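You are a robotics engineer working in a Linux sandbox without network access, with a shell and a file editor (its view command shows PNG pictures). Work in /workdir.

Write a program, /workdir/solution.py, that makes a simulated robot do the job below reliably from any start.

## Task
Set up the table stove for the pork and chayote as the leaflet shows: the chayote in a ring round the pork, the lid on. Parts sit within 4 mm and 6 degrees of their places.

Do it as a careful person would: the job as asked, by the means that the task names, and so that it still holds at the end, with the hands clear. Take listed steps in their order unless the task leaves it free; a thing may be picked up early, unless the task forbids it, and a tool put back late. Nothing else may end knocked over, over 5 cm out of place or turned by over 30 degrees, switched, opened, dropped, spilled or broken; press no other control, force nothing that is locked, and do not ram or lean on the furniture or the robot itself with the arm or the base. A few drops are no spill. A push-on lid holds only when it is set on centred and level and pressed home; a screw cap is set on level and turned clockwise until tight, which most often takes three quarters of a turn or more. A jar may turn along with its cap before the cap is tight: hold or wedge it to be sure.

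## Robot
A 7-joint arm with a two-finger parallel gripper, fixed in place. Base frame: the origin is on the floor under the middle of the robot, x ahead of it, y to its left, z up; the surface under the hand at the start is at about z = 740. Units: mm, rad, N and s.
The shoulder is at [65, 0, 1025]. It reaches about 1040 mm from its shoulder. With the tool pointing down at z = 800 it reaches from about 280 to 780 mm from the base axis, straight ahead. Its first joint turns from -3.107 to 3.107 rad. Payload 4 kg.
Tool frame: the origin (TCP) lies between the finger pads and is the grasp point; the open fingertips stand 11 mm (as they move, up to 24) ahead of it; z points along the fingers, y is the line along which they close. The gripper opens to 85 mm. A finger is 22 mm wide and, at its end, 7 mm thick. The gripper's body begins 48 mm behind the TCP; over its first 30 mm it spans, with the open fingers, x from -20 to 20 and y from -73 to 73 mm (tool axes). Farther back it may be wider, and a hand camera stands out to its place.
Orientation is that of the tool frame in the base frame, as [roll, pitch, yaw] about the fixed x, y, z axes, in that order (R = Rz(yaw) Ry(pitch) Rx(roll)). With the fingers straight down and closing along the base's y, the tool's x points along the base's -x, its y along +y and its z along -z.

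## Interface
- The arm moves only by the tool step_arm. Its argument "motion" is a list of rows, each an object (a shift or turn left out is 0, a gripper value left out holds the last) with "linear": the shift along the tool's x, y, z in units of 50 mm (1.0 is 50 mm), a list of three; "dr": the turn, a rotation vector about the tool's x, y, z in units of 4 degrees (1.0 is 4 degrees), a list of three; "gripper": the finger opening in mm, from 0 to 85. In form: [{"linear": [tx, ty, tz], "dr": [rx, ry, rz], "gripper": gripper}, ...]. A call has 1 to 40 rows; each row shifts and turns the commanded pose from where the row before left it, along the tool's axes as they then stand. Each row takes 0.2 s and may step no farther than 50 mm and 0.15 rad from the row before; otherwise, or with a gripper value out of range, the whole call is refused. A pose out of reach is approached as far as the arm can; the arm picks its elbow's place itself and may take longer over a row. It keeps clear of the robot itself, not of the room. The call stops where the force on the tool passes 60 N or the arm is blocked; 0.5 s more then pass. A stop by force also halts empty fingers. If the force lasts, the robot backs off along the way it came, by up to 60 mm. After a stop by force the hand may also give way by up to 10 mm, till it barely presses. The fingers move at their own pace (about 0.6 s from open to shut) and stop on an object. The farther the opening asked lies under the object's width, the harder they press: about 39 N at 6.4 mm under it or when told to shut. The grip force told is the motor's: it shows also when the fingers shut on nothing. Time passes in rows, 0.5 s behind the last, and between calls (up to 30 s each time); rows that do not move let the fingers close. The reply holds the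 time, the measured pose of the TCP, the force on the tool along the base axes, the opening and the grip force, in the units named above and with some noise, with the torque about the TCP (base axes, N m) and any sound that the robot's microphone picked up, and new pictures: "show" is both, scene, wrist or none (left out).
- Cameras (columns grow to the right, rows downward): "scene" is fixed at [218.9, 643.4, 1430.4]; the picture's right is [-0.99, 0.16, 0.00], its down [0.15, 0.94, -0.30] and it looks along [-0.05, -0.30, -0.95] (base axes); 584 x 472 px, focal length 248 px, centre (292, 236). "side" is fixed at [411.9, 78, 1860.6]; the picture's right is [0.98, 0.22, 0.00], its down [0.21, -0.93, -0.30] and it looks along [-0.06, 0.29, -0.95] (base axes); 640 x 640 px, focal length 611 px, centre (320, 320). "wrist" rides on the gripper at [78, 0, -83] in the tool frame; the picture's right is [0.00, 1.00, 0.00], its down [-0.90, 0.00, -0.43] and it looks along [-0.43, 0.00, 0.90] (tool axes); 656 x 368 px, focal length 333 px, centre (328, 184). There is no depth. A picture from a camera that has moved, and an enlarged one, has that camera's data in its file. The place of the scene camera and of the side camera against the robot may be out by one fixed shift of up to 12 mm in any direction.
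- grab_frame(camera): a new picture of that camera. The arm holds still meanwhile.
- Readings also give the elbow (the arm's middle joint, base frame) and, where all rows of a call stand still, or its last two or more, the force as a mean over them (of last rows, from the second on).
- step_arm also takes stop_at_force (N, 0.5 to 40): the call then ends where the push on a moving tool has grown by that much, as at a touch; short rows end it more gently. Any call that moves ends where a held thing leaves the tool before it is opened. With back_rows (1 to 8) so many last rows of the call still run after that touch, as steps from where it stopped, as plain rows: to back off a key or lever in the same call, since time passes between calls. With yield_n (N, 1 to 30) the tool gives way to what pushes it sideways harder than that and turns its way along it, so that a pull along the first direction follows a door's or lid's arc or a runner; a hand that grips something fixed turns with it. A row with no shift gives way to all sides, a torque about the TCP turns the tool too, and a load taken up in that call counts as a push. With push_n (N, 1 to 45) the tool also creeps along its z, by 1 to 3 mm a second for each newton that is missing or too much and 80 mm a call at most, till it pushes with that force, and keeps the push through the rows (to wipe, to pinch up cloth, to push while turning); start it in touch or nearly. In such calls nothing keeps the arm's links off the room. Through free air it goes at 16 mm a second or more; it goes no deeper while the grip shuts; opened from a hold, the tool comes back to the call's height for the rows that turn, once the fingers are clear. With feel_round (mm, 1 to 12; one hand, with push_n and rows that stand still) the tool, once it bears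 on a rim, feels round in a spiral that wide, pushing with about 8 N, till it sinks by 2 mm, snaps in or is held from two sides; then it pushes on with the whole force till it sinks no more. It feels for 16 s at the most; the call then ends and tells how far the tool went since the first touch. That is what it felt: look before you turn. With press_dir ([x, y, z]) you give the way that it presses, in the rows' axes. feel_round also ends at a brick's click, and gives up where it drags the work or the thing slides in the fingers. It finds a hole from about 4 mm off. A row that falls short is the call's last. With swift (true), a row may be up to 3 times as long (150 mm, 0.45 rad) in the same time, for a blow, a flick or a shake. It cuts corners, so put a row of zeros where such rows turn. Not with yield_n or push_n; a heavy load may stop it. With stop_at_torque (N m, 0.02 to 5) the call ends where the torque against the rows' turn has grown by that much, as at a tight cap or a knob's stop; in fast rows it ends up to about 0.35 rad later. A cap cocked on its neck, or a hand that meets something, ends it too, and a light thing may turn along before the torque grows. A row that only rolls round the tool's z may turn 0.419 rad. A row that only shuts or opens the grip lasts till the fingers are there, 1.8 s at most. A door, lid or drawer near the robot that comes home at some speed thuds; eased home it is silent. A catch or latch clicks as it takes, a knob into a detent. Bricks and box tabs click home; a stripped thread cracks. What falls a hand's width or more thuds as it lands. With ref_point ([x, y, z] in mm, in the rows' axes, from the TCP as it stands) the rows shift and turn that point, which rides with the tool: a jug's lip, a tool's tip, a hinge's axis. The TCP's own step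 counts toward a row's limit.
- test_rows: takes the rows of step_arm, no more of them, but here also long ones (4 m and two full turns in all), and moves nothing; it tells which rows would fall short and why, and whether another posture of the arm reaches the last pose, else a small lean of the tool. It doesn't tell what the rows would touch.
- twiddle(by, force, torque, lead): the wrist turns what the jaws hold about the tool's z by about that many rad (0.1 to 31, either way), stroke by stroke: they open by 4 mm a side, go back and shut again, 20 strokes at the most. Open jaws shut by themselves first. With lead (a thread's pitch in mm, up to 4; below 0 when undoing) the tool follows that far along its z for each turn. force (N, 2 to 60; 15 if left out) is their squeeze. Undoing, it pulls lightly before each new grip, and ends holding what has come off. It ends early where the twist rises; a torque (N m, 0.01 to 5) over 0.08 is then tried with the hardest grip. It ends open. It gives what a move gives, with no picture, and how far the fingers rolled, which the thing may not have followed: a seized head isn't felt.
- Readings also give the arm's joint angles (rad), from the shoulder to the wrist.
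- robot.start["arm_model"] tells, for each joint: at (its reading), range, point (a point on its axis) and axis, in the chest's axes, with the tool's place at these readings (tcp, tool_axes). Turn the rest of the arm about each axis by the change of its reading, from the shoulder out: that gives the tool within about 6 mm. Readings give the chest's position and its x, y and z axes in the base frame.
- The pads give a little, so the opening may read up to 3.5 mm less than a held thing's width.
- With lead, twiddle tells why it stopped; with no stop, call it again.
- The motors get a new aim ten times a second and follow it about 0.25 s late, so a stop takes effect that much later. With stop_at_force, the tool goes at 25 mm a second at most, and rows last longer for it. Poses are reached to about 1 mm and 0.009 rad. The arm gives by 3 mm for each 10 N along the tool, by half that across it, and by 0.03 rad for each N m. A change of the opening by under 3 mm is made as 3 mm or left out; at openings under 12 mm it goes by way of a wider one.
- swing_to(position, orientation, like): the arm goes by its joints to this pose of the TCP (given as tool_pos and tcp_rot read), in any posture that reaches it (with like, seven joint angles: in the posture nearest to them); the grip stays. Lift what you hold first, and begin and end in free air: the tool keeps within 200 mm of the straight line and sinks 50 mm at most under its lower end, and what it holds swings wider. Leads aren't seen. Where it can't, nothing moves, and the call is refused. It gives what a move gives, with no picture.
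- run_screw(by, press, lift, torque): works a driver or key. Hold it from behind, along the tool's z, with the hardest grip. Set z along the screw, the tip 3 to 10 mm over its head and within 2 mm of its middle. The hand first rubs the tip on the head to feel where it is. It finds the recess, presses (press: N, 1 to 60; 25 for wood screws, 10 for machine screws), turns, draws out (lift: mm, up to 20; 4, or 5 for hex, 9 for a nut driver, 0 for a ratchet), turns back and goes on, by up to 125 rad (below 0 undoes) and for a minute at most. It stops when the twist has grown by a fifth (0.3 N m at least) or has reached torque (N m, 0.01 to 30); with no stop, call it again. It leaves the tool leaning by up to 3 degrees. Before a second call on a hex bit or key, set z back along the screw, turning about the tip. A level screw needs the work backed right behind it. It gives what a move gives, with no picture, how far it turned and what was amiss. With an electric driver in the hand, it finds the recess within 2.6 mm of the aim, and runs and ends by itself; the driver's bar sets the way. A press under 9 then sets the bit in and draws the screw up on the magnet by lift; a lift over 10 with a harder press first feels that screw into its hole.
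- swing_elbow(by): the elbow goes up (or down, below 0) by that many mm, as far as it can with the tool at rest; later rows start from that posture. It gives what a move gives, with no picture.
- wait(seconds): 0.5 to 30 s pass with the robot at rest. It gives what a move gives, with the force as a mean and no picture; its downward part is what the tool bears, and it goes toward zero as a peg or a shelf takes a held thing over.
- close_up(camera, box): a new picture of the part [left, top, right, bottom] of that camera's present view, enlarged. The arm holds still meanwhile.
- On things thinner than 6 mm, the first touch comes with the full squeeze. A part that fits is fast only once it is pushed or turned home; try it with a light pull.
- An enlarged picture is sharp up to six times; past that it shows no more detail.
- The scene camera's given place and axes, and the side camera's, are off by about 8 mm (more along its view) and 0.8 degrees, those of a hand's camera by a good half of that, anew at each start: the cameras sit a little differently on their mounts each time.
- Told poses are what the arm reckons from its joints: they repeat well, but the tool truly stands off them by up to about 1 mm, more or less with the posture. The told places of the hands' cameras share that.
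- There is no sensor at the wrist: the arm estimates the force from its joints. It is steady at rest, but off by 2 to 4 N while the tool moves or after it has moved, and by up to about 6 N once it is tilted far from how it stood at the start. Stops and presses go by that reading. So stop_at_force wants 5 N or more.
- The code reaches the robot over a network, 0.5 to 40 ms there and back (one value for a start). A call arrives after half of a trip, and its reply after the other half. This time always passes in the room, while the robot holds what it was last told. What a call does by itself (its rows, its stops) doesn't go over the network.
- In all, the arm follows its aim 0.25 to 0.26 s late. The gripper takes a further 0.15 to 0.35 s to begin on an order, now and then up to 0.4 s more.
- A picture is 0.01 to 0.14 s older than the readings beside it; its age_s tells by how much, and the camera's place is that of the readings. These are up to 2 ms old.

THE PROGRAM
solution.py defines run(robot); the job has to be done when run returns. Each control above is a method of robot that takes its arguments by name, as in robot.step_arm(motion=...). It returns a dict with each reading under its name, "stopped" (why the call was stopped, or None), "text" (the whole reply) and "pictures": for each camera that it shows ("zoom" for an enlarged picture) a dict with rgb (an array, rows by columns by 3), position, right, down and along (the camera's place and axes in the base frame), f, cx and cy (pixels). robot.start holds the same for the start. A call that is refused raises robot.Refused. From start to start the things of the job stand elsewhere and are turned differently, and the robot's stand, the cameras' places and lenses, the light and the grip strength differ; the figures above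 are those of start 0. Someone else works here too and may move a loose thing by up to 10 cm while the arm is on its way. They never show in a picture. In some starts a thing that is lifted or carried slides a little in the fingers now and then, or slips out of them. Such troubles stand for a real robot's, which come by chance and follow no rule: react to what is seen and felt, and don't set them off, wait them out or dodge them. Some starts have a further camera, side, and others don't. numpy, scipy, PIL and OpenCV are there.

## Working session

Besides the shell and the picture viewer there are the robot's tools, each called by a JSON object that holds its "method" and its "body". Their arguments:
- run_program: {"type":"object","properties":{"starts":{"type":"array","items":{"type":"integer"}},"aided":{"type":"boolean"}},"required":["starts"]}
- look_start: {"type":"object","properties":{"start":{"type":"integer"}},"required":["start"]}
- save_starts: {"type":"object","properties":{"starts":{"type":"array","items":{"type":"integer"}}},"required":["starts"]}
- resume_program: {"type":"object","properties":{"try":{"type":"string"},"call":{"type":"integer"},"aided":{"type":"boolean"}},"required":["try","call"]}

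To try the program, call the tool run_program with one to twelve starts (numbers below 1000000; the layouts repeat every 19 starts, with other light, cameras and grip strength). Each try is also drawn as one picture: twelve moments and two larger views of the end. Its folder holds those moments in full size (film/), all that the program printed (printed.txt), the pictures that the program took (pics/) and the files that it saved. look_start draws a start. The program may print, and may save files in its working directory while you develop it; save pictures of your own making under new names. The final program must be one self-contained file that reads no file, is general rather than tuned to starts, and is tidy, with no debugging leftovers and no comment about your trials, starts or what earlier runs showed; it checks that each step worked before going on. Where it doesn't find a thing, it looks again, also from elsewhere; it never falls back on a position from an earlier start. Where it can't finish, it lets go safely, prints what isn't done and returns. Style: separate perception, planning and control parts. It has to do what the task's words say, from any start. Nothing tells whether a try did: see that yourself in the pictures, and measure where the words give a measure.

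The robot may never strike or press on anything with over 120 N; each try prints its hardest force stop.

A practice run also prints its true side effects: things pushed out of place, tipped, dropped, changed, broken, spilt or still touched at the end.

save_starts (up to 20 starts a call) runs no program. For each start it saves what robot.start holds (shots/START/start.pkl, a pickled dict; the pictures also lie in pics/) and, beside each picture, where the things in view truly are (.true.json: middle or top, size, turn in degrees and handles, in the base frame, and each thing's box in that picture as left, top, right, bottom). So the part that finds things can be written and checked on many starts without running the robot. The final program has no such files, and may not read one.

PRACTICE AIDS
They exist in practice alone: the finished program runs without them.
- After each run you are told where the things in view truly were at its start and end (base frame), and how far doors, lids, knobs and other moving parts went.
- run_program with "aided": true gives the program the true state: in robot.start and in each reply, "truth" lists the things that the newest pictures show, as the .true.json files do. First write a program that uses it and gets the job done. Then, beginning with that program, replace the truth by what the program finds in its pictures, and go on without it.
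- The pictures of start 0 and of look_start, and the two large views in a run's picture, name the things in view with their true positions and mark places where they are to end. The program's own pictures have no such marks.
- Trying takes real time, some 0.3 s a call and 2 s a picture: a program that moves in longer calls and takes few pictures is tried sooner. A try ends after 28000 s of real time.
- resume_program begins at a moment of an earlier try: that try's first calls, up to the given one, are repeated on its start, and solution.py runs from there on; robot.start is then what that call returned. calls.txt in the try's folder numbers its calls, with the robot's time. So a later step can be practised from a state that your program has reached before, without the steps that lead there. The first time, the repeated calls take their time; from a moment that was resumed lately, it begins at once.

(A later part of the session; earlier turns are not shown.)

```bash
cd /workdir/dev && cat src/1_geometry.py src/2_models.py
```

```text
"""Sets up the table stove as its leaflet shows.

Cartridge, cover, pan support, burner head, pan, eight chayote pieces in a ring, three pork
pieces inside it, lid. Each part is found with the hand camera, fitted with a model of its
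outline, picked, checked in the hand, set down and measured again in its place.

Sections: geometry, models, perception, planning, control, job.
Lengths are in mm and angles in degrees unless a name says otherwise; a pose is a 4 x 4 matrix.
"""
from contextlib import suppress
from dataclasses import dataclass, field
from functools import cached_property, lru_cache
from itertools import product

import cv2
import numpy as np
from numpy.linalg import inv, norm
from scipy import ndimage
from scipy.spatial import ConvexHull
from scipy.spatial.transform import Rotation


# ======================================================================================
# Geometry
# ======================================================================================

def frame(axes, origin):
    pose = np.eye(4)
    pose[:3, :3], pose[:3, 3] = axes, origin
    return pose


def shift(x=0.0, y=0.0, z=0.0):
    return frame(np.eye(3), (x, y, z))


def turn(x=0.0, y=0.0, z=0.0):
    """The turn by a rotation vector."""
    return frame(cv2.Rodrigues(np.radians([x, y, z]))[0], 0)


def upright(x, y, z, yaw=0.0):
    return shift(x, y, z) @ turn(z=yaw)


def apply(pose, points):
    return np.asarray(points, float) @ pose[:3, :3].T + pose[:3, 3]


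def nudged(pose, step):
    """The pose after a step (shift, rotation vector) along its own axes."""
    return pose @ shift(*step[:3]) @ turn(*step[3:])


def step_between(start, end):
    change = inv(start) @ end
    return np.r_[change[:3, 3], Rotation.from_matrix(change[:3, :3]).as_rotvec(degrees=True)]


def levers(pose, hinges):
    """As columns, the pose's step for one degree about each hinge (a point and a direction)."""
    points, directions = apply(inv(pose), hinges[:, 0]), hinges[:, 1] @ pose[:3, :3]
    return np.c_[np.radians(np.cross(points, directions)), directions].T


def apart(a, b):
    """Distance and angle between two poses."""
    step = step_between(a, b)
    return norm(step[:3]), norm(step[3:])


def tilt(pose):
    return np.degrees(np.arccos(np.clip(pose[2, 2], -1, 1)))


def heading(vector):
    return np.degrees(np.arctan2(vector[1], vector[0]))


def wrapped(angle):
    return (angle + 180) % 360 - 180


def ramp(value, zero, one):
    return np.clip((value - zero) / (one - zero), 0, 1)


def box(x0, x1, y0, y1, z0, z1):
    return np.array(list(product((x0, x1), (y0, y1), (z0, z1))), float)


def bevelled_box(x0, x1, y0, y1, z0, z1, bevel):
    inset = bevel * np.array([[0, 0, 1, -1, 1, -1], [1, -1, 0, 0, 1, -1], [1, -1, 1, -1, 0, 0]])
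    return np.vstack([box(*limits) for limits in inset + (x0, x1, y0, y1, z0, z1)])


def rectangle(x0, x1, y0, y1, z):
    return np.array([(x0, y0, z), (x1, y0, z), (x1, y1, z), (x0, y1, z)], float)


def circle(radius, z, x=0.0, sides=48):
    angles = np.arange(sides) * 2 * np.pi / sides
    return np.c_[x + radius * np.cos(angles), radius * np.sin(angles), np.full(sides, z)]


def lathe(profile, x=0.0, sides=32):
    return np.vstack([circle(radius, z, x, sides) for radius, z in profile])


def grid(xs, ys, z):
    return np.array(list(product(xs, ys, [z])), float)


class Body:
    """A union of convex solids, each given by its corners."""

    def __init__(self, solids):
        self.hulls = [ConvexHull(corners) for corners in solids]
        self.planes = [np.unique(hull.equations.round(4), axis=0) for hull in self.hulls]
        self.corners = np.vstack(solids)

    def surface(self, spacing):
        """Points spread over the solids' faces."""
        points = [self.corners]
        for hull in self.hulls:
            for a, b, c in hull.points[hull.simplices]:
                n = int(np.ceil(max(norm(b - a), norm(c - a)) / spacing))
                i, j = np.nonzero(np.add.outer(np.arange(n + 1), np.arange(n + 1)) <= n)
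                points.append(a + np.outer(i / n, b - a) + np.outer(j / n, c - a))
        points = np.vstack(points)
        cells = np.round(points / (0.7 * spacing)) @ (1e8, 1e4, 1)
        return points[np.unique(cells, return_index=True)[1]]

    def distance(self, points):
        """A lower bound of each point's distance from the body; negative inside."""
        return np.min([(points @ p[:, :3].T + p[:, 3]).max(-1) for p in self.planes], axis=0)

    def hides(self, points, eye, margin):
        """Which points the body, grown by the margin, hides from the eye."""
        hidden = np.zeros(len(points), bool)
        for planes in self.planes:
            at_point = points @ planes[:, :3].T + planes[:, 3] - margin
            fall = at_point - (planes[:, :3] @ eye + planes[:, 3] - margin)
            crossing = at_point / np.where(abs(fall) < 1e-9, 1e-9, fall)
            enter = np.where(fall >= 0, crossing, 0).max(1, initial=0)
            leave = np.where(fall < 0, crossing, 1).min(1, initial=1)
            hidden |= enter < leave
        return hidden


class Outline:
    """Short pieces of edge that show in a picture: rims of convex solids, and sharp loops."""

    def __init__(self, solids, loops=(), spacing=5.0):
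        edges = []
        for corners in solids:
            hull = ConvexHull(corners)
            for i, others in enumerate(hull.neighbors):
                for j in others[others > i]:
                    normals = hull.equations[[i, j], :3]
                    if normals[0] @ normals[1] < 0.9999:
                        a, b = corners[np.intersect1d(hull.simplices[i], hull.simplices[j])]
                        edges.append((a, b, normals))
        for loop in loops:
            edges += [(a, b, np.zeros((2, 3))) for a, b in zip(loop, np.roll(loop, 1, axis=0))]
        pieces = []
        for a, b, normals in edges:
            n = max(1, round(norm(b - a) / spacing))
            pieces += [(a + (b - a) * (k + 0.5) / n, (b - a) / n, *normals) for k in range(n)]
        self.points, self.spans, self.left, self.right = np.swapaxes(pieces, 0, 1)

    def facing(self, eye):
        """Middles and spans of the pieces that are edges as seen from the eye."""
        sight = eye - self.points
        on_rim = (sight * self.left).sum(1) * (sight * self.right).sum(1) <= 0
        return self.points[on_rim], self.spans[on_rim]


# ======================================================================================
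# Models: the parts, their places on the leaflet, the hand
# ======================================================================================

TABLE = 740.0       # rough height of the table; the stove's fit gives the exact one
BOARD = 10.0        # thickness of the boards that the parts lie on


@dataclass(frozen=True)
class Colour:
    hue: float          # Lab hue
    leeway: float       # how far the hue may differ
    strength: float     # least chroma, as a share of the lightness


@dataclass(eq=False)
class Kind:
    name: str
    body: Body
    outline: Outline
    face: float                     # height of what shows best from above
    colour: Colour = None
    paint: np.ndarray = None        # points that have the colour
    period: float = 360.0           # the yaw after which it looks the same
    spin_axis: int = None           # the axis about which it is round
    lookalikes: list = ()           # turns after which it looks nearly the same
    fair_fit: float = 0.5           # share of its outline that close views have to show
    soft: bool = False

    @cached_property
    def cloud(self):
        return self.body.surface(2.5 if self.soft else 5.0)

    def bottom(self, pose):
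        return apply(pose, self.body.corners)[:, 2].min()

    def resting(self, pose, height):
        """The pose, raised or lowered till its lowest point is at that height."""
        return shift(z=height - self.bottom(pose)) @ pose


TEAL = Colour(185, 40, 0.10)
HOB = -50.0         # x of the burner's axis in the stove's frame


def stove_kind():
    """Origin on the table; x towards the cartridge bay, y away from the knob."""
    housing, bay = box(-142.4, 42.4, -92.4, 92.4, 6.3, 81.1), box(30, 142, -92.4, 92.4, 6.3, 33.5)
    fittings = [box(80, 112, -83.7, -70, 30, 56.5), box(-10, 30, -106.5, -92, 22, 62),
                box(135, 138.5, -88, 88, 32, 40), lathe([(14.2, 70), (14.2, 87)], HOB, 12)]
    loops = [rectangle(-142.4, 42.4, -92.4, 92.4, 81.1), circle(72.3, 81.1, HOB, 72),
             circle(14.2, 87, HOB, 24), rectangle(80, 112, -83.7, -70, 56.5)]
    paint = grid(range(-130, 140, 12), range(-80, 81, 16), 81)
    return Kind("stove", Body([housing, bay] + fittings), Outline([housing, bay], loops), 80,
                TEAL, paint, lookalikes=[upright(HOB, 0, 0, a) @ shift(-HOB) for a in (90, 180, 270)])


def cartridge_kind():
    """Origin in the middle; the valve points along -y."""
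    lying = turn(x=-90)
    profiles = ([(32.8, 65.2), (33.3, 57.6), (33.3, -31.6), (27.8, -42.1), (16.4, -49)],
                [(16, -49), (16, -54.2)], [(2.8, -54.2), (2.8, -65)])
    solids = [apply(lying, lathe(profile)) for profile in profiles]
    bands = [apply(lying, circle(33.3, y, sides=32)) for y in (-27, 3, 27.5, 57.6)]
    paint = grid(range(-24, 25, 6), (-21, -15, -9, -3, 34, 40, 46, 52), 25)
    return Kind("gas cartridge", Body(solids), Outline(solids, bands), 18, Colour(57, 16, 0.55),
                paint, spin_axis=1, lookalikes=[turn(z=180)])


def cover_kind():
    """Origin in the middle of its lower edge; the grip bar is on the +x side."""
    solids = [box(-48.8, 48.8, -92.3, 92.3, 0, 49.5), bevelled_box(12, 26, -25, 25, 48.5, 65, 2)]
    loops = [rectangle(-48.8, 48.8, -92.3, 92.3, 49.5)]
    paint = grid(range(-40, 41, 8), range(-80, 81, 8), 49.5)
    paint = paint[(abs(paint[:, 0] - 19) > 14) | (abs(paint[:, 1]) > 30)]
    return Kind("cartridge cover", Body(solids), Outline(solids, loops), 49.5, TEAL, paint,
                lookalikes=[turn(z=180)])


def support_kind():
    """Origin under the middle of the ring; the arms lie on the diagonals."""
    foot = [(r, y, z) for y in (-2.9, 2.9) for r, z in ((51, 5.6), (68, 5.6), (68, 34), (40, 34))]
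    solids = [apply(turn(z=yaw), piece) for yaw in range(45, 360, 90)
              for piece in (box(40, 85.6, -2.9, 2.9, 33, 41.5), foot)]
    solids.append(lathe([(70.9, 0), (70.9, 5.6)], sides=64))
    return Kind("pan support", Body(solids), Outline(solids, [circle(30.3, 5.6)], 4), 8,
                period=90, lookalikes=[turn(z=a) for a in range(10, 90, 10)], fair_fit=0.38)


def burner_kind():
    solids = [lathe([(26.8, 0), (27.5, 11), (27.5, 13), (24.6, 16)])]
    paint = lathe([(7, 16), (14, 16), (21, 16)], sides=12)
    return Kind("burner head", Body(solids), Outline(solids, [circle(24.6, 16, sides=32)]), 13,
                Colour(82, 20, 0.55), paint, period=1, spin_axis=2)


def pan_kind():
    """Origin under the middle of the bowl; the handle points along -y."""
    profile = [(91.5, 0), (102.3, 9.5), (110.2, 59), (107.4, 61.7)]
    section = [(r, 0, z) for r, z in profile]
    wall = [np.vstack([apply(turn(z=yaw + side), section) for side in (0, 15)])
            for yaw in range(0, 360, 15)]
    handle = [bevelled_box(-13.5, 13.5, -244.6, -134.3, 45.7, 59.9, 3.8),
              box(-10.8, 10.8, -135, -107.6, 45, 53)]
    floor = lathe([(91.5, 0), (95, 4.5)], sides=24)
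    outline = Outline([lathe(profile, sides=64)] + handle, [circle(108.8, 62.4, sides=64)])
    return Kind("pan", Body(wall + handle + [floor]), outline, 60)


def lid_kind():
    knob = lathe([(15.1, 38.3), (17.6, 40.8), (17.6, 49.7), (15.1, 52.2)])
    glass = lathe([(100, 6), (100, 11.1), (55, 22), (10, 26)], sides=24)
    rim = lathe([(104, 0), (112, 6), (112, 10.4)], sides=24)
    loops = [circle(112, 10.4, sides=96), circle(100.6, 11.1, sides=96)]
    return Kind("lid", Body([knob, glass, rim]), Outline([knob], loops), 10, period=1, spin_axis=2)


def food_kind(name, corners, colour):
    """Origin in the middle; x along the piece."""
    solids = [np.array(corners)]
    return Kind(name, Body(solids), Outline(solids, spacing=2.0), 0, colour, soft=True)


STOVE, CARTRIDGE, COVER, SUPPORT = stove_kind(), cartridge_kind(), cover_kind(), support_kind()
BURNER, PAN, LID = burner_kind(), pan_kind(), lid_kind()
CHAYOTE = food_kind("chayote piece", [
    (-19.7, -13.7, -13.4), (20.5, -16.3, -13.4), (15.2, 12.7, -13.4), (-15.2, 15.4, -13.4),
    (-13.9, -10.7, 13.0), (6.2, -12.2, 9.6), (15.0, -4.0, 7.2), (12.7, 9.2, 6.5),
    (-11.1, 10.3, 10.9)], Colour(117, 22, 0.13))
PORK = food_kind("pork piece", [
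    (-17.2, -8.2, 5.5), (-18.0, 10.4, -5.2), (-18.5, 9.3, 3.8), (17.9, -8.1, -4.5),
    (18.2, -10.3, 5.5), (14.5, 11.5, -2.0), (16.3, 8.7, 5.7), (-12.2, -12.8, -5.9),
    (-13.6, -12.4, 4.0), (-14.3, 11.4, -6.1), (-8.6, 13.3, 5.1), (11.9, -13.9, -6.9),
    (16.7, -12.0, 5.4), (10.2, 13.3, -5.4), (10.3, 13.2, 4.8), (-16.3, -11.1, -5.7),
    (-10.3, -11.2, 7.8), (-13.2, 10.0, -8.2), (-12.5, 9.0, 6.9), (16.8, -10.8, -6.0),
    (12.1, -10.6, 8.2), (15.0, 10.2, -8.2), (14.8, 11.4, 3.2), (0.7, 14.2, 0.3),
    (1.8, -14.0, 4.0), (0.0, 0.0, 8.5), (17.3, 4.1, 3.1), (-18.4, 1.7, 0.8),
    (-12.0, -9.0, -8.2), (12.0, -10.0, -8.2)], Colour(18, 30, 0.17))

PAN_PLACE = upright(HOB, 0, 112, -50)
PAN_FLOOR = 117.0


def ring(kind, radius, angles):
    return [kind.resting(upright(HOB, 0, 0, a) @ upright(radius, 0, 0, 90), PAN_FLOOR + 0.4)
            for a in angles]


# The leaflet's steps: each kind of part with its places in the stove's frame.
STEPS = [
    (CARTRIDGE, [upright(96, -1, 45)]),
    (COVER, [upright(93.5, 0, 33.7)]),
    (SUPPORT, [upright(HOB, 0, 70)]),
    (BURNER, [upright(HOB, 0, 80)]),
    (PAN, [PAN_PLACE]),
    (CHAYOTE, ring(CHAYOTE, 67.7, (90, 135, 45, 180, 0, 225, 315, 270))),
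    (PORK, ring(PORK, 27.0, (90, 210, 330))),
    (LID, [upright(HOB, 0, 168)]),
]

SHOULDER = np.array([60.0, 0.0, 1025.0])
UPPER_ARM, FOREARM, HAND_LENGTH = 421.0, 314.0, 310.0
DOWN = turn(x=180)                                              # fingers down, camera ahead
CAMERA = shift(77, 0, -83) @ turn(y=-25.5) @ turn(z=90)         # roughly, in the tool's frame


def fingertip(gap):
    """How far the fingertips stand ahead of the tool's origin."""
    return np.sqrt(57 ** 2 - (gap / 2 - 5.2) ** 2) - 32.3


@lru_cache(maxsize=None)
def fingers(gap):
    """Both fingers with their links, in the tool's frame."""
    y, z = gap / 2, fingertip(gap)
    link = np.radians(34) - np.arcsin((y - 5.2) / 57)
    joint_y, joint_z = 30.6 + 31.7 * np.cos(link), -83 + 31.7 * np.sin(link)
    pad = [(y, z), (y + 7.5, z), (y + 13, z - 6), (y + 15, z - 40), (y, z - 40)]
    knuckle = [(y + 2, z - 37), (y + 15, z - 37), (y + 29, z - 45), (y + 32, z - 50),
               (joint_y + 7, joint_z), (joint_y + 4, joint_z - 9), (25, -90), (8, -75)]
    return Body([np.array([(x, side * a, b) for a, b in section for x in (-half, half)])
                 for side in (-1, 1) for section, half in ((pad, 11), (knuckle, 18))])


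PALM = Body([
    box(-20, 20, -35, 35, -80, -60), box(-38, 38, -42, 42, -145, -78),
    box(-66, -30, -28, 28, -155, -95), box(30, 80, -50, 50, -195, -135),
    apply(CAMERA, box(-22, 22, -22, 22, -32, 0)), lathe([(48, -135), (52, -340)], sides=10)])
```

```bash
cd /workdir/dev && cat src/3_perception.py
```

```text
# ======================================================================================
# Perception
# ======================================================================================

FAR, NEAR = (9, 6, 4, 2.5, 1.5, 1), (3, 2, 1.2, 0.8)    # how far edges are sought, pass by pass
LEVEL = (20, 20, 10, 1e-3, 1e-3, 20)                    # spread of a fit that must not tilt
SLIDE = (20, 20, 1e-3, 1e-3, 1e-3, 20)                  # and of one that keeps its height, too


@dataclass(eq=False)
class Thing:
    kind: Kind
    pose: np.ndarray
    placed: bool = False
    failed_grasps: list = field(default_factory=list)

    @property
    def origin(self):
        return self.pose[:3, 3]

    @property
    def corners(self):
        return apply(self.pose, self.kind.body.corners)

    @property
    def middle(self):
        corners = self.corners
        return (corners.min(0) + corners.max(0)) / 2

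    @property
    def alternatives(self):
        """Its pose, and those that it may be mistaken for."""
        return [self.pose] + [self.pose @ change for change in self.kind.lookalikes]

    def update(self, pose):
        """Takes a new measurement; grasps that failed get a new chance if it has moved."""
        if apart(self.pose, pose)[0] > 4:
            self.failed_grasps.clear()
        self.pose = pose

    def distance(self, points):
        return self.kind.body.distance(apply(inv(self.pose), points))


@dataclass
class Calibration:
    """What the readings do not tell: the camera's seat, the inner joints' zeros, the colour cast."""
    seat: np.ndarray = field(default_factory=lambda: shift(*CAMERA[:3, :3].T @ CAMERA[:3, 3]))
    zeros: np.ndarray = field(default_factory=lambda: np.zeros(5))
    gains: np.ndarray = field(default_factory=lambda: np.ones(3))

    @property
    def deviation(self):
        return np.r_[step_between(Calibration().seat, self.seat), self.zeros]

    def adjust(self, step):
        deviation = self.deviation + step
        self.seat, self.zeros = nudged(Calibration().seat, deviation[:6]), deviation[6:]

    def balance(self, views):
        """Takes the commonest of the greyish colours for grey."""
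        pixels = np.vstack([view.rgb[::4, ::4].reshape(-1, 3) for view in views])
        logs = np.log(pixels[(pixels.min(1) > 70) & (pixels.max(1) < 245)].astype(float))
        tints, cast = logs - logs.mean(1, keepdims=True), np.zeros(3)
        for radius in (0.2, 0.14, 0.1, 0.07):
            greyish = tints[norm(tints - cast, axis=1) < radius]
            cast = np.median(greyish, axis=0) if len(greyish) else cast
        self.gains = np.exp(cast.min() - cast)


class View:
    """A picture of the hand camera, with the hand as it stood."""

    def __init__(self, picture, told_tool, hinges, gap, calibration):
        self.rgb, self.calibration = np.asarray(picture["rgb"]), calibration
        self.fingers = fingers(round(np.clip(gap, 0, 85)))
        axes = np.array([picture["right"], picture["down"], picture["along"]]).T
        self.anchor = frame(Rotation.from_matrix(axes).as_matrix(), told_tool[:3, 3])
        self.camera_levers = levers(self.anchor @ calibration.seat, hinges)
        self.told_tool, self.tool_levers = told_tool, levers(told_tool, hinges)
        self.focal, self.centre = picture["f"], np.array([picture["cx"], picture["cy"]]) - 0.5
        self.size = np.array(self.rgb.shape[1::-1])
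        self._blurred = {}

    @property
    def tool(self):
        return nudged(self.told_tool, self.tool_levers @ self.calibration.zeros)

    @property
    def camera(self):
        told = self.anchor @ self.calibration.seat
        return nudged(told, self.camera_levers @ self.calibration.zeros)

    @property
    def eye(self):
        return self.camera[:3, 3]

    def project(self, points):
        local = apply(inv(self.camera), points)
        return local[..., :2] / np.maximum(local[..., 2:], 1) * self.focal + self.centre

    def scale(self, point):
        """Pixels per mm at the point."""
        return self.focal / max(30, apply(inv(self.camera), point)[2])

    def frames(self, points):
        pixels = self.project(points)
        return ((pixels > 3) & (pixels < self.size - 4)).all(-1)

    def sees(self, points, things=()):
        seen = self.frames(points)
        screens = [(self.fingers, self.tool, 2.0)] + [(t.kind.body, t.pose, 0.5) for t in things]
        for body, pose, margin in screens:
            if seen.any():
                back = inv(pose)
                seen[seen] = ~body.hides(apply(back, points[seen]), apply(back, self.eye), margin)
        return seen

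    def lab(self, blur):
        if blur not in self._blurred:
            balanced = (self.rgb * self.calibration.gains / 255).astype(np.float32)
            self._blurred[blur] = cv2.GaussianBlur(cv2.cvtColor(balanced, cv2.COLOR_RGB2Lab), (0, 0), blur)
        return self._blurred[blur]

    def likeness(self, colour):
        """0 to 1 for each pixel."""
        light, a, b = np.moveaxis(self.lab(0.8), 2, 0)
        off = abs(wrapped(np.degrees(np.arctan2(b, a)) - colour.hue))
        strength = np.hypot(a, b) / (light + 16) / colour.strength
        return ramp(off, colour.leeway + 4, colour.leeway - 4) * ramp(strength, 0.75, 1.25)

    @cached_property
    def unobstructed(self):
        mask = np.ones(self.rgb.shape[:2], np.float32)
        for hull in self.fingers.hulls:
            pixels = self.project(apply(self.tool, hull.points)).astype(np.int32)
            cv2.fillConvexPoly(mask, cv2.convexHull(pixels), 0)
        return cv2.erode(mask, np.ones((11, 11)), borderType=cv2.BORDER_CONSTANT, borderValue=0)


def sample(image, pixels, border=cv2.BORDER_REPLICATE):
    return cv2.remap(image, pixels.astype(np.float32), None, cv2.INTER_LINEAR, borderMode=border)


class EdgeMatch:
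    """For each visible piece of a part's outline, the likeliest edge near it in one view."""

    def __init__(self, view, points, spans, pose, reach):
        self.view, self.points = view, points
        pixels = view.project(apply(pose, points))
        along = view.project(apply(pose, points + spans)) - pixels
        self.scale = view.scale(apply(pose, points.mean(0)))
        self.lengths = norm(along, axis=1) / self.scale
        along /= norm(along, axis=1, keepdims=True) + 1e-9
        self.normals = along[:, ::-1] * (-1, 1)

        window = max(2.0, reach * self.scale)
        blur = 0.8 if window < 7 else 1.6 if window < 18 else 3.2
        stride = blur / 1.6
        offsets = stride * np.arange(-int(2 * window / stride) - 2, int(2 * window / stride) + 3)
        across = pixels[:, None] + self.normals[:, None] * offsets[:, None]
        profiles = np.mean([sample(view.lab(blur), across + along[:, None] * blur * k)
                            for k in (-3, -1, 1, 3)], axis=0) * (0.6, 1, 1)
        slopes = norm(profiles[:, 2:] - profiles[:, :-2], axis=2)
        before, at, after = slopes[:, :-2], slopes[:, 1:-1], slopes[:, 2:]
        merit = ((at > before) & (at >= after)) * np.sqrt(at) * np.exp(-0.5 * (offsets[2:-2] / window) ** 2)
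        best = np.arange(len(points)), merit.argmax(1)
        bend = np.minimum(before[best] - 2 * at[best] + after[best], -1e-6)
        found = offsets[2:-2][best[1]] + stride * np.clip((before[best] - after[best]) / (2 * bend), -1, 1)
        self.edges = pixels + self.normals * found[:, None]
        self.trust = ramp(at[best], 0.5, 2.5) * (merit[best] > 0)

    def misses(self, pose):
        pixels = self.view.project(apply(pose, self.points))
        return ((pixels - self.edges) * self.normals).sum(1) / self.scale

    def jacobian(self, pose):
        """How the misses change with a step of the part, and with one of the calibration."""
        relative = inv(self.view.camera) @ pose
        local = apply(relative, self.points)
        pull = np.c_[self.normals, -(self.normals * local[:, :2]).sum(1) / local[:, 2]]
        pull *= self.view.focal / self.scale / local[:, 2:]
        own = pull @ relative[:3, :3]
        camera = -np.c_[pull, np.radians(np.cross(local, pull))]
        return np.c_[own, np.radians(np.cross(self.points, own)), camera, camera @ self.view.camera_levers]

    def found_length(self, pose):
        tolerance = max(0.6, 1.0 / self.scale)
        return self.lengths @ (self.trust * ramp(abs(self.misses(pose)), 1.5 * tolerance, 0.5 * tolerance))


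def match_edges(kind, pose, views, reach, others):
    others = [thing for thing in others if thing.distance(pose[:3, 3]) < 170]
    matches = []
    for view in views:
        eye = apply(inv(pose), view.eye)
        points, spans = kind.outline.facing(eye)
        seen = view.sees(apply(pose, points), others)
        seen[seen] = ~kind.body.hides(points[seen], eye, -0.6)
        if seen.sum() >= 6:
            matches.append(EdgeMatch(view, points[seen], spans[seen], pose, reach))
    return matches


def normal_equations(matches, pose, reach):
    """Robust least squares for a step of the part (first six) and of the calibration."""
    normal, slope = np.zeros((17, 17)), np.zeros(17)
    for match in matches:
        misses, jacobian = match.misses(pose), match.jacobian(pose)
        noise = max(0.4 * reach, 0.5 / match.scale)
        weights = match.trust * match.lengths / 10 / (noise ** 2 + misses ** 2)
        normal += jacobian.T * weights @ jacobian
        slope += jacobian.T @ (weights * misses)
    return normal, slope


def fit(kind, guess, views, reaches=NEAR, others=(), spread=(20, 20, 10, 8, 8, 20)):
    """Moves the part's outline onto the views' edges; returns the pose and the share found.

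    The spread tells how far the guess may be off, along and about each of the part's axes.
    """
    firmness = np.array(spread, float) ** -2
    if kind.spin_axis is not None:
        firmness[3 + kind.spin_axis] = 1e6
    pose, matches = guess, []
    for reach in reaches:
        matches = match_edges(kind, pose, views, reach, others)
        for _ in range(4):
            normal, slope = normal_equations(matches, pose, reach)
            slope = slope[:6] + firmness * step_between(guess, pose)
            pose = nudged(pose, -np.linalg.solve(normal[:6, :6] + np.diag(firmness), slope))
    visible = sum(match.lengths.sum() for match in matches)
    return pose, sum(match.found_length(pose) for match in matches) / (visible + 10)


def calibrate(things, views, reaches):
    """Fits the views' calibration together with the poses of the things."""
    calibration, firmness = views[0].calibration, np.repeat((6, 0.8, 0.12), (3, 3, 5)) ** -2
    for reach in reaches:
        matches = [match_edges(t.kind, t.pose, views, reach, set(things) - {t}) for t in things]
        for _ in range(4):
            total, pull, responses = np.diag(firmness), firmness * calibration.deviation, []
            for thing, found in zip(things, matches):
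                normal, slope = normal_equations(found, thing.pose, reach)
                tipping = 1e8 if tilt(thing.pose) < 0.1 else 0.02
                give = inv(normal[:6, :6] + np.diag([0.01, 0.01, 0.05, tipping, tipping, 0.01]))
                responses.append((give @ slope[:6], give @ normal[:6, 6:]))
                total += normal[6:, 6:] - normal[6:, :6] @ give @ normal[:6, 6:]
                pull += slope[6:] - normal[6:, :6] @ give @ slope[:6]
            step = -np.linalg.solve(total, pull)
            calibration.adjust(step)
            for thing, (own, coupled) in zip(things, responses):
                thing.pose = nudged(thing.pose, -own - coupled @ step)


def colour_share(kind, pose, views):
    """How much of the part shows its colour; 1 for a part that has none of its own."""
    if kind.colour is None:
        return 1.0
    points = apply(pose, 0.6 * kind.body.corners if kind.soft else kind.paint)
    shares = [sample(view.likeness(kind.colour), view.project(points[seen])[None])[0]
              for view in views for seen in [view.sees(points)] if seen.any()]
    return np.concatenate(shares).mean() if shares else 0.0


class TopView:
    """The views laid onto a level plane."""
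    CELL = 3.0

    def __init__(self, views, middle, radius, height):
        steps = np.arange(-radius, radius, self.CELL)
        x, y = np.meshgrid(middle[0] + steps, middle[1] + steps)
        self.points = np.dstack([x, y, np.full(x.shape, height)])
        self.views, self.pixels = views, [view.project(self.points) for view in views]
        self.weights = []
        for view, pixels in zip(views, self.pixels):
            steepness = (view.eye[2] - height) / norm(self.points - view.eye, axis=2)
            self.weights.append(sample(view.unobstructed, pixels, cv2.BORDER_CONSTANT) * steepness ** 8)

    def _blend(self, maps):
        total = sum(weight * image for weight, image in zip(self.weights, maps))
        return total / (sum(self.weights) + 1e-3)

    def likeness(self, colour):
        return self._blend([sample(view.likeness(colour), pixels)
                            for view, pixels in zip(self.views, self.pixels)]).astype(np.float32)

    def edges(self):
        """Edges as complex numbers whose angle is twice their normal's."""
        maps = []
        for view, pixels in zip(self.views, self.pixels):
            dy, dx = np.gradient(sample(view.lab(0.8), pixels), axis=(0, 1))
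            maps.append(((dx + 1j * dy) ** 2).sum(2) / ((dx ** 2 + dy ** 2).sum(2) + 16))
        return self._blend(maps)


def peaks(score, spacing, count):
    """Indices of the highest local maxima."""
    rows, columns = np.nonzero((score == ndimage.maximum_filter(score, spacing)) & (score > 0.05))
    order = np.argsort(-score[rows, columns])[:count]
    return list(zip(rows[order], columns[order]))


def rough_poses(kind, views, middle, radius, floor):
    """Where the part's outline and colour, as seen from above, agree best with the views."""
    lift = floor - kind.bottom(np.eye(4))
    top = TopView(views, middle, radius, lift + kind.face)
    eye = np.array([0, 0, 3000.0])
    points, spans = kind.outline.facing(eye)
    seen = ~kind.body.hides(points, eye, -0.6)
    points, along = points[seen], spans[seen, 0] + 1j * spans[seen, 1]
    normals = -along ** 2 / (abs(along) + 1e-9) / abs(along).sum()
    edges = top.edges()
    likeness = top.likeness(kind.colour) if kind.colour else None
    half = int(1.3 * norm(points[:, :2], axis=1).max() / top.CELL) + 4

    def agreement(image, spots, weights, yaw):
        kernel = np.zeros((2 * half + 1, 2 * half + 1), np.float32)
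        x, y, _ = np.round(apply(turn(z=yaw), spots) / top.CELL).astype(int).T + half
        np.add.at(kernel, (y, x), weights)
        return cv2.filter2D(image.astype(np.float32), -1, cv2.GaussianBlur(kernel, (0, 0), 0.8),
                            borderType=cv2.BORDER_CONSTANT)

    best, best_yaw = np.zeros(edges.shape), np.zeros(edges.shape)
    for yaw in np.arange(0, kind.period, 4):
        turned = normals * np.exp(2j * np.radians(yaw))
        score = (agreement(edges.real, points, turned.real, yaw)
                 + agreement(edges.imag, points, turned.imag, yaw))
        if kind.colour:
            weights = np.r_[np.full(len(kind.paint), 0.6 / len(kind.paint)),
                            np.full(len(points), -0.4 / len(points))]
            score += agreement(likeness, np.vstack([kind.paint, 1.3 * points]), weights, yaw)
        best_yaw[score > best], best = yaw, np.maximum(best, score)
    return [upright(*top.points[cell][:2], lift, best_yaw[cell]) for cell in peaks(best, 15, 6)]


def best_fit(kind, guesses, views, others):
    best, best_rank = (None, 0.0), 0.0
    for guess in guesses:
        pose, share = fit(kind, guess, views, FAR, others)
        coloured = colour_share(kind, pose, views)
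        if coloured > 0.25 and share * (1 + coloured) > best_rank:
            best, best_rank = (pose, share), share * (1 + coloured)
    return best


def levelled(kind, pose, share, views, others):
    """The fit of the part lying level, if that explains the views about as well."""
    if tilt(pose) < 14:
        guess = upright(*pose[:3, 3], heading(pose[:, 0]))
        level, level_share = fit(kind, guess, views, NEAR, others, LEVEL)
        if level_share > share - (0.07 if kind.soft else 0.02):
            return level, max(share, level_share)
    return pose, share


def is_free(kind, pose, others):
    """Whether the part could lie there beside the other things."""
    core = apply(pose, 0.6 * kind.cloud[::40] + 0.4 * kind.cloud.mean(0))
    return all((thing.distance(core) < -2).mean() < 0.15 for thing in others)


def find_part(kind, views, middle, radius, floors, others):
    """A rough pose of a rigid part, or None."""
    guesses = [pose for floor in floors for pose in rough_poses(kind, views, middle, radius, floor)
               if is_free(kind, pose, others)]
    pose, share = best_fit(kind, guesses, views, others)
    return pose if share > 0.75 * kind.fair_fit else None


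def measure_part(thing, views, others):
    """The pose of a rigid part by close views of where it was, or None."""
    kind = thing.kind
    radius = norm(kind.body.corners, axis=1).max() + 50
    fresh = rough_poses(kind, views, thing.origin, radius, kind.bottom(thing.pose))[:1]
    guesses = thing.alternatives + [pose for pose in fresh if norm(pose[:2, 3] - thing.origin[:2]) < 40]
    pose, _ = best_fit(kind, guesses, views, others)
    if pose is None:
        return None
    pose, share = levelled(kind, *fit(kind, pose, views, NEAR, others), views, others)
    return pose if share > kind.fair_fit else None


def glimpse(thing, view, others):
    """The pose of a part at the fingers by one view, or None if it is not about where expected."""
    slides = [(0, 0, 0), (0, 0, -5), (0, 0, -10), 5 * view.tool[:3, 0], -5 * view.tool[:3, 0]]
    tries = [(thing.pose, (1.5, 1, 0.8)), (thing.pose, (5, 3) + NEAR)]
    tries += [(shift(*slide) @ thing.pose, (3,) + NEAR) for slide in slides]
    fits = [fit(thing.kind, guess, [view], reaches, others, (3, 3, 2, 3, 3, 6)) for guess, reaches in tries]
    pose, share = max(fits, key=lambda found: found[1] - np.dot(apart(found[0], thing.pose), (0.015, 0.012)))
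    return pose if share > 0.6 * thing.kind.fair_fit else None


def food_spots(kind, views, middle, radius, floor):
    """Middles of the patches that have a food's colour and about its size."""
    top = TopView(views, middle, radius, floor + 12)
    likeness = top.likeness(kind.colour)
    score = cv2.GaussianBlur(likeness, (0, 0), 3) - cv2.GaussianBlur(likeness, (0, 0), 14)
    return [top.points[cell] for cell in peaks(score, 9, 24) if score[cell] > 0.3]


class Silhouettes:
    """A food's patches of colour in some close views, as maps of the distance from their borders."""

    def __init__(self, kind, views, middle):
        self.kind, self.views, self.maps = kind, views, []
        for view in views:
            mask = (view.likeness(kind.colour) > 0.5).astype(np.uint8)
            mask = cv2.morphologyEx(mask, cv2.MORPH_CLOSE, np.ones((5, 5)))
            holes, _ = ndimage.label(mask == 0)
            mask[np.bincount(holes.ravel())[holes] < 120 * view.scale(middle) ** 2] = 1
            mask = cv2.morphologyEx(mask, cv2.MORPH_OPEN, np.ones((5, 5)))
            distance = (cv2.distanceTransform(1 - mask, cv2.DIST_L2, 5)
                        - cv2.distanceTransform(mask, cv2.DIST_L2, 5))
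            distance = cv2.GaussianBlur(np.clip(distance, -200, 200), (0, 0), 1.5)
            dy, dx = np.gradient(distance)
            self.maps.append(np.dstack([distance / np.float32(view.scale(middle)), dx, dy]))

    def settle(self, rotations, origin):
        """Fits a piece from each of many orientations at once; returns the poses, best first."""
        origins = np.tile(origin, (len(rotations), 1))
        directions = circle(1, 0, sides=14)[:, :2]
        for softness in (8, 6, 4, 3, 2, 2, 1.5, 1.5):
            corners = self.kind.body.corners @ rotations.transpose(0, 2, 1)
            normal, slope = np.diag([1, 1, 1, 60 * softness, 60 * softness, 30 * softness]), 0
            cost = length = 0
            for view, distances in zip(self.views, self.maps):
                outermost = (view.project(corners + origins[:, None]) @ directions.T).argmax(1)
                a = np.take_along_axis(corners, outermost[..., None], 1)
                sides = np.roll(a, 1, axis=1) - a
                rim = np.concatenate([a + t * sides for t in (0.1, 0.5, 0.9)], axis=1)
                lengths = np.tile(norm(sides @ view.camera[:3, :2], axis=2), 3)
                found = sample(distances, view.project(rim + origins[:, None]))
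                misses, pull = found[..., 0], found[..., 1:] @ view.camera[:3, :2].T
                jacobian = np.concatenate([pull, np.cross(rim, pull)], axis=2)
                weights = lengths / (1 + (misses / softness) ** 2)
                weighted = (jacobian * weights[..., None]).transpose(0, 2, 1)
                normal, slope = normal + weighted @ jacobian, slope + weighted @ misses[..., None]
                cost, length = cost + (weights * misses ** 2).sum(1), length + lengths.sum(1)
            steps = -np.linalg.solve(normal, slope)[..., 0]
            origins = origins + steps[:, :3]
            rotations = Rotation.from_rotvec(steps[:, 3:]).as_matrix() @ rotations
        return [frame(rotations[k], origins[k]) for k in np.argsort(cost / length)]


def distinct(poses, count):
    kept = []
    for pose in poses:
        if len(kept) < count and all(apart(pose, other)[1] > 12 for other in kept):
            kept.append(pose)
    return kept


LEVEL_TURNS = np.array([turn(z=yaw)[:3, :3] for yaw in range(0, 360, 15)])
ALL_TURNS = Rotation.random(500, random_state=0).as_matrix()


def find_food(kind, views, spot, others):
    """The pose of the piece at the spot, however it lies, and the share of its outline found."""
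    silhouettes = Silhouettes(kind, views, spot)
    pose, share = None, 0.0
    for turns, count in ((LEVEL_TURNS, 4), (ALL_TURNS, 8)):
        for guess in distinct(silhouettes.settle(turns, spot), count):
            candidate, found = fit(kind, guess, views, NEAR, others)
            candidate, found = levelled(kind, candidate, found, views, others)
            found *= ramp(colour_share(kind, candidate, views), 0.3, 0.6)
            found -= 0.06 * tilt(candidate) / 180
            if found > share and is_free(kind, candidate, others):
                pose, share = candidate, found
        if share > 0.78 and tilt(pose) < 5:
            break
    return pose, share


def measure_food(piece, views, others):
    """The pose of a piece by close views, or None; it is sought afresh if it fits badly."""
    kind = piece.kind
    pose, share = levelled(kind, *fit(kind, piece.pose, views, NEAR, others), views, others)
    if share < 0.72:
        fresh, fresh_share = find_food(kind, views, piece.origin, others)
        if fresh_share > (share + 0.1 * piece.placed if share > kind.fair_fit else share):
            pose, share = fresh, fresh_share
    return pose if share > kind.fair_fit and colour_share(kind, pose, views) > 0.4 else None
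```

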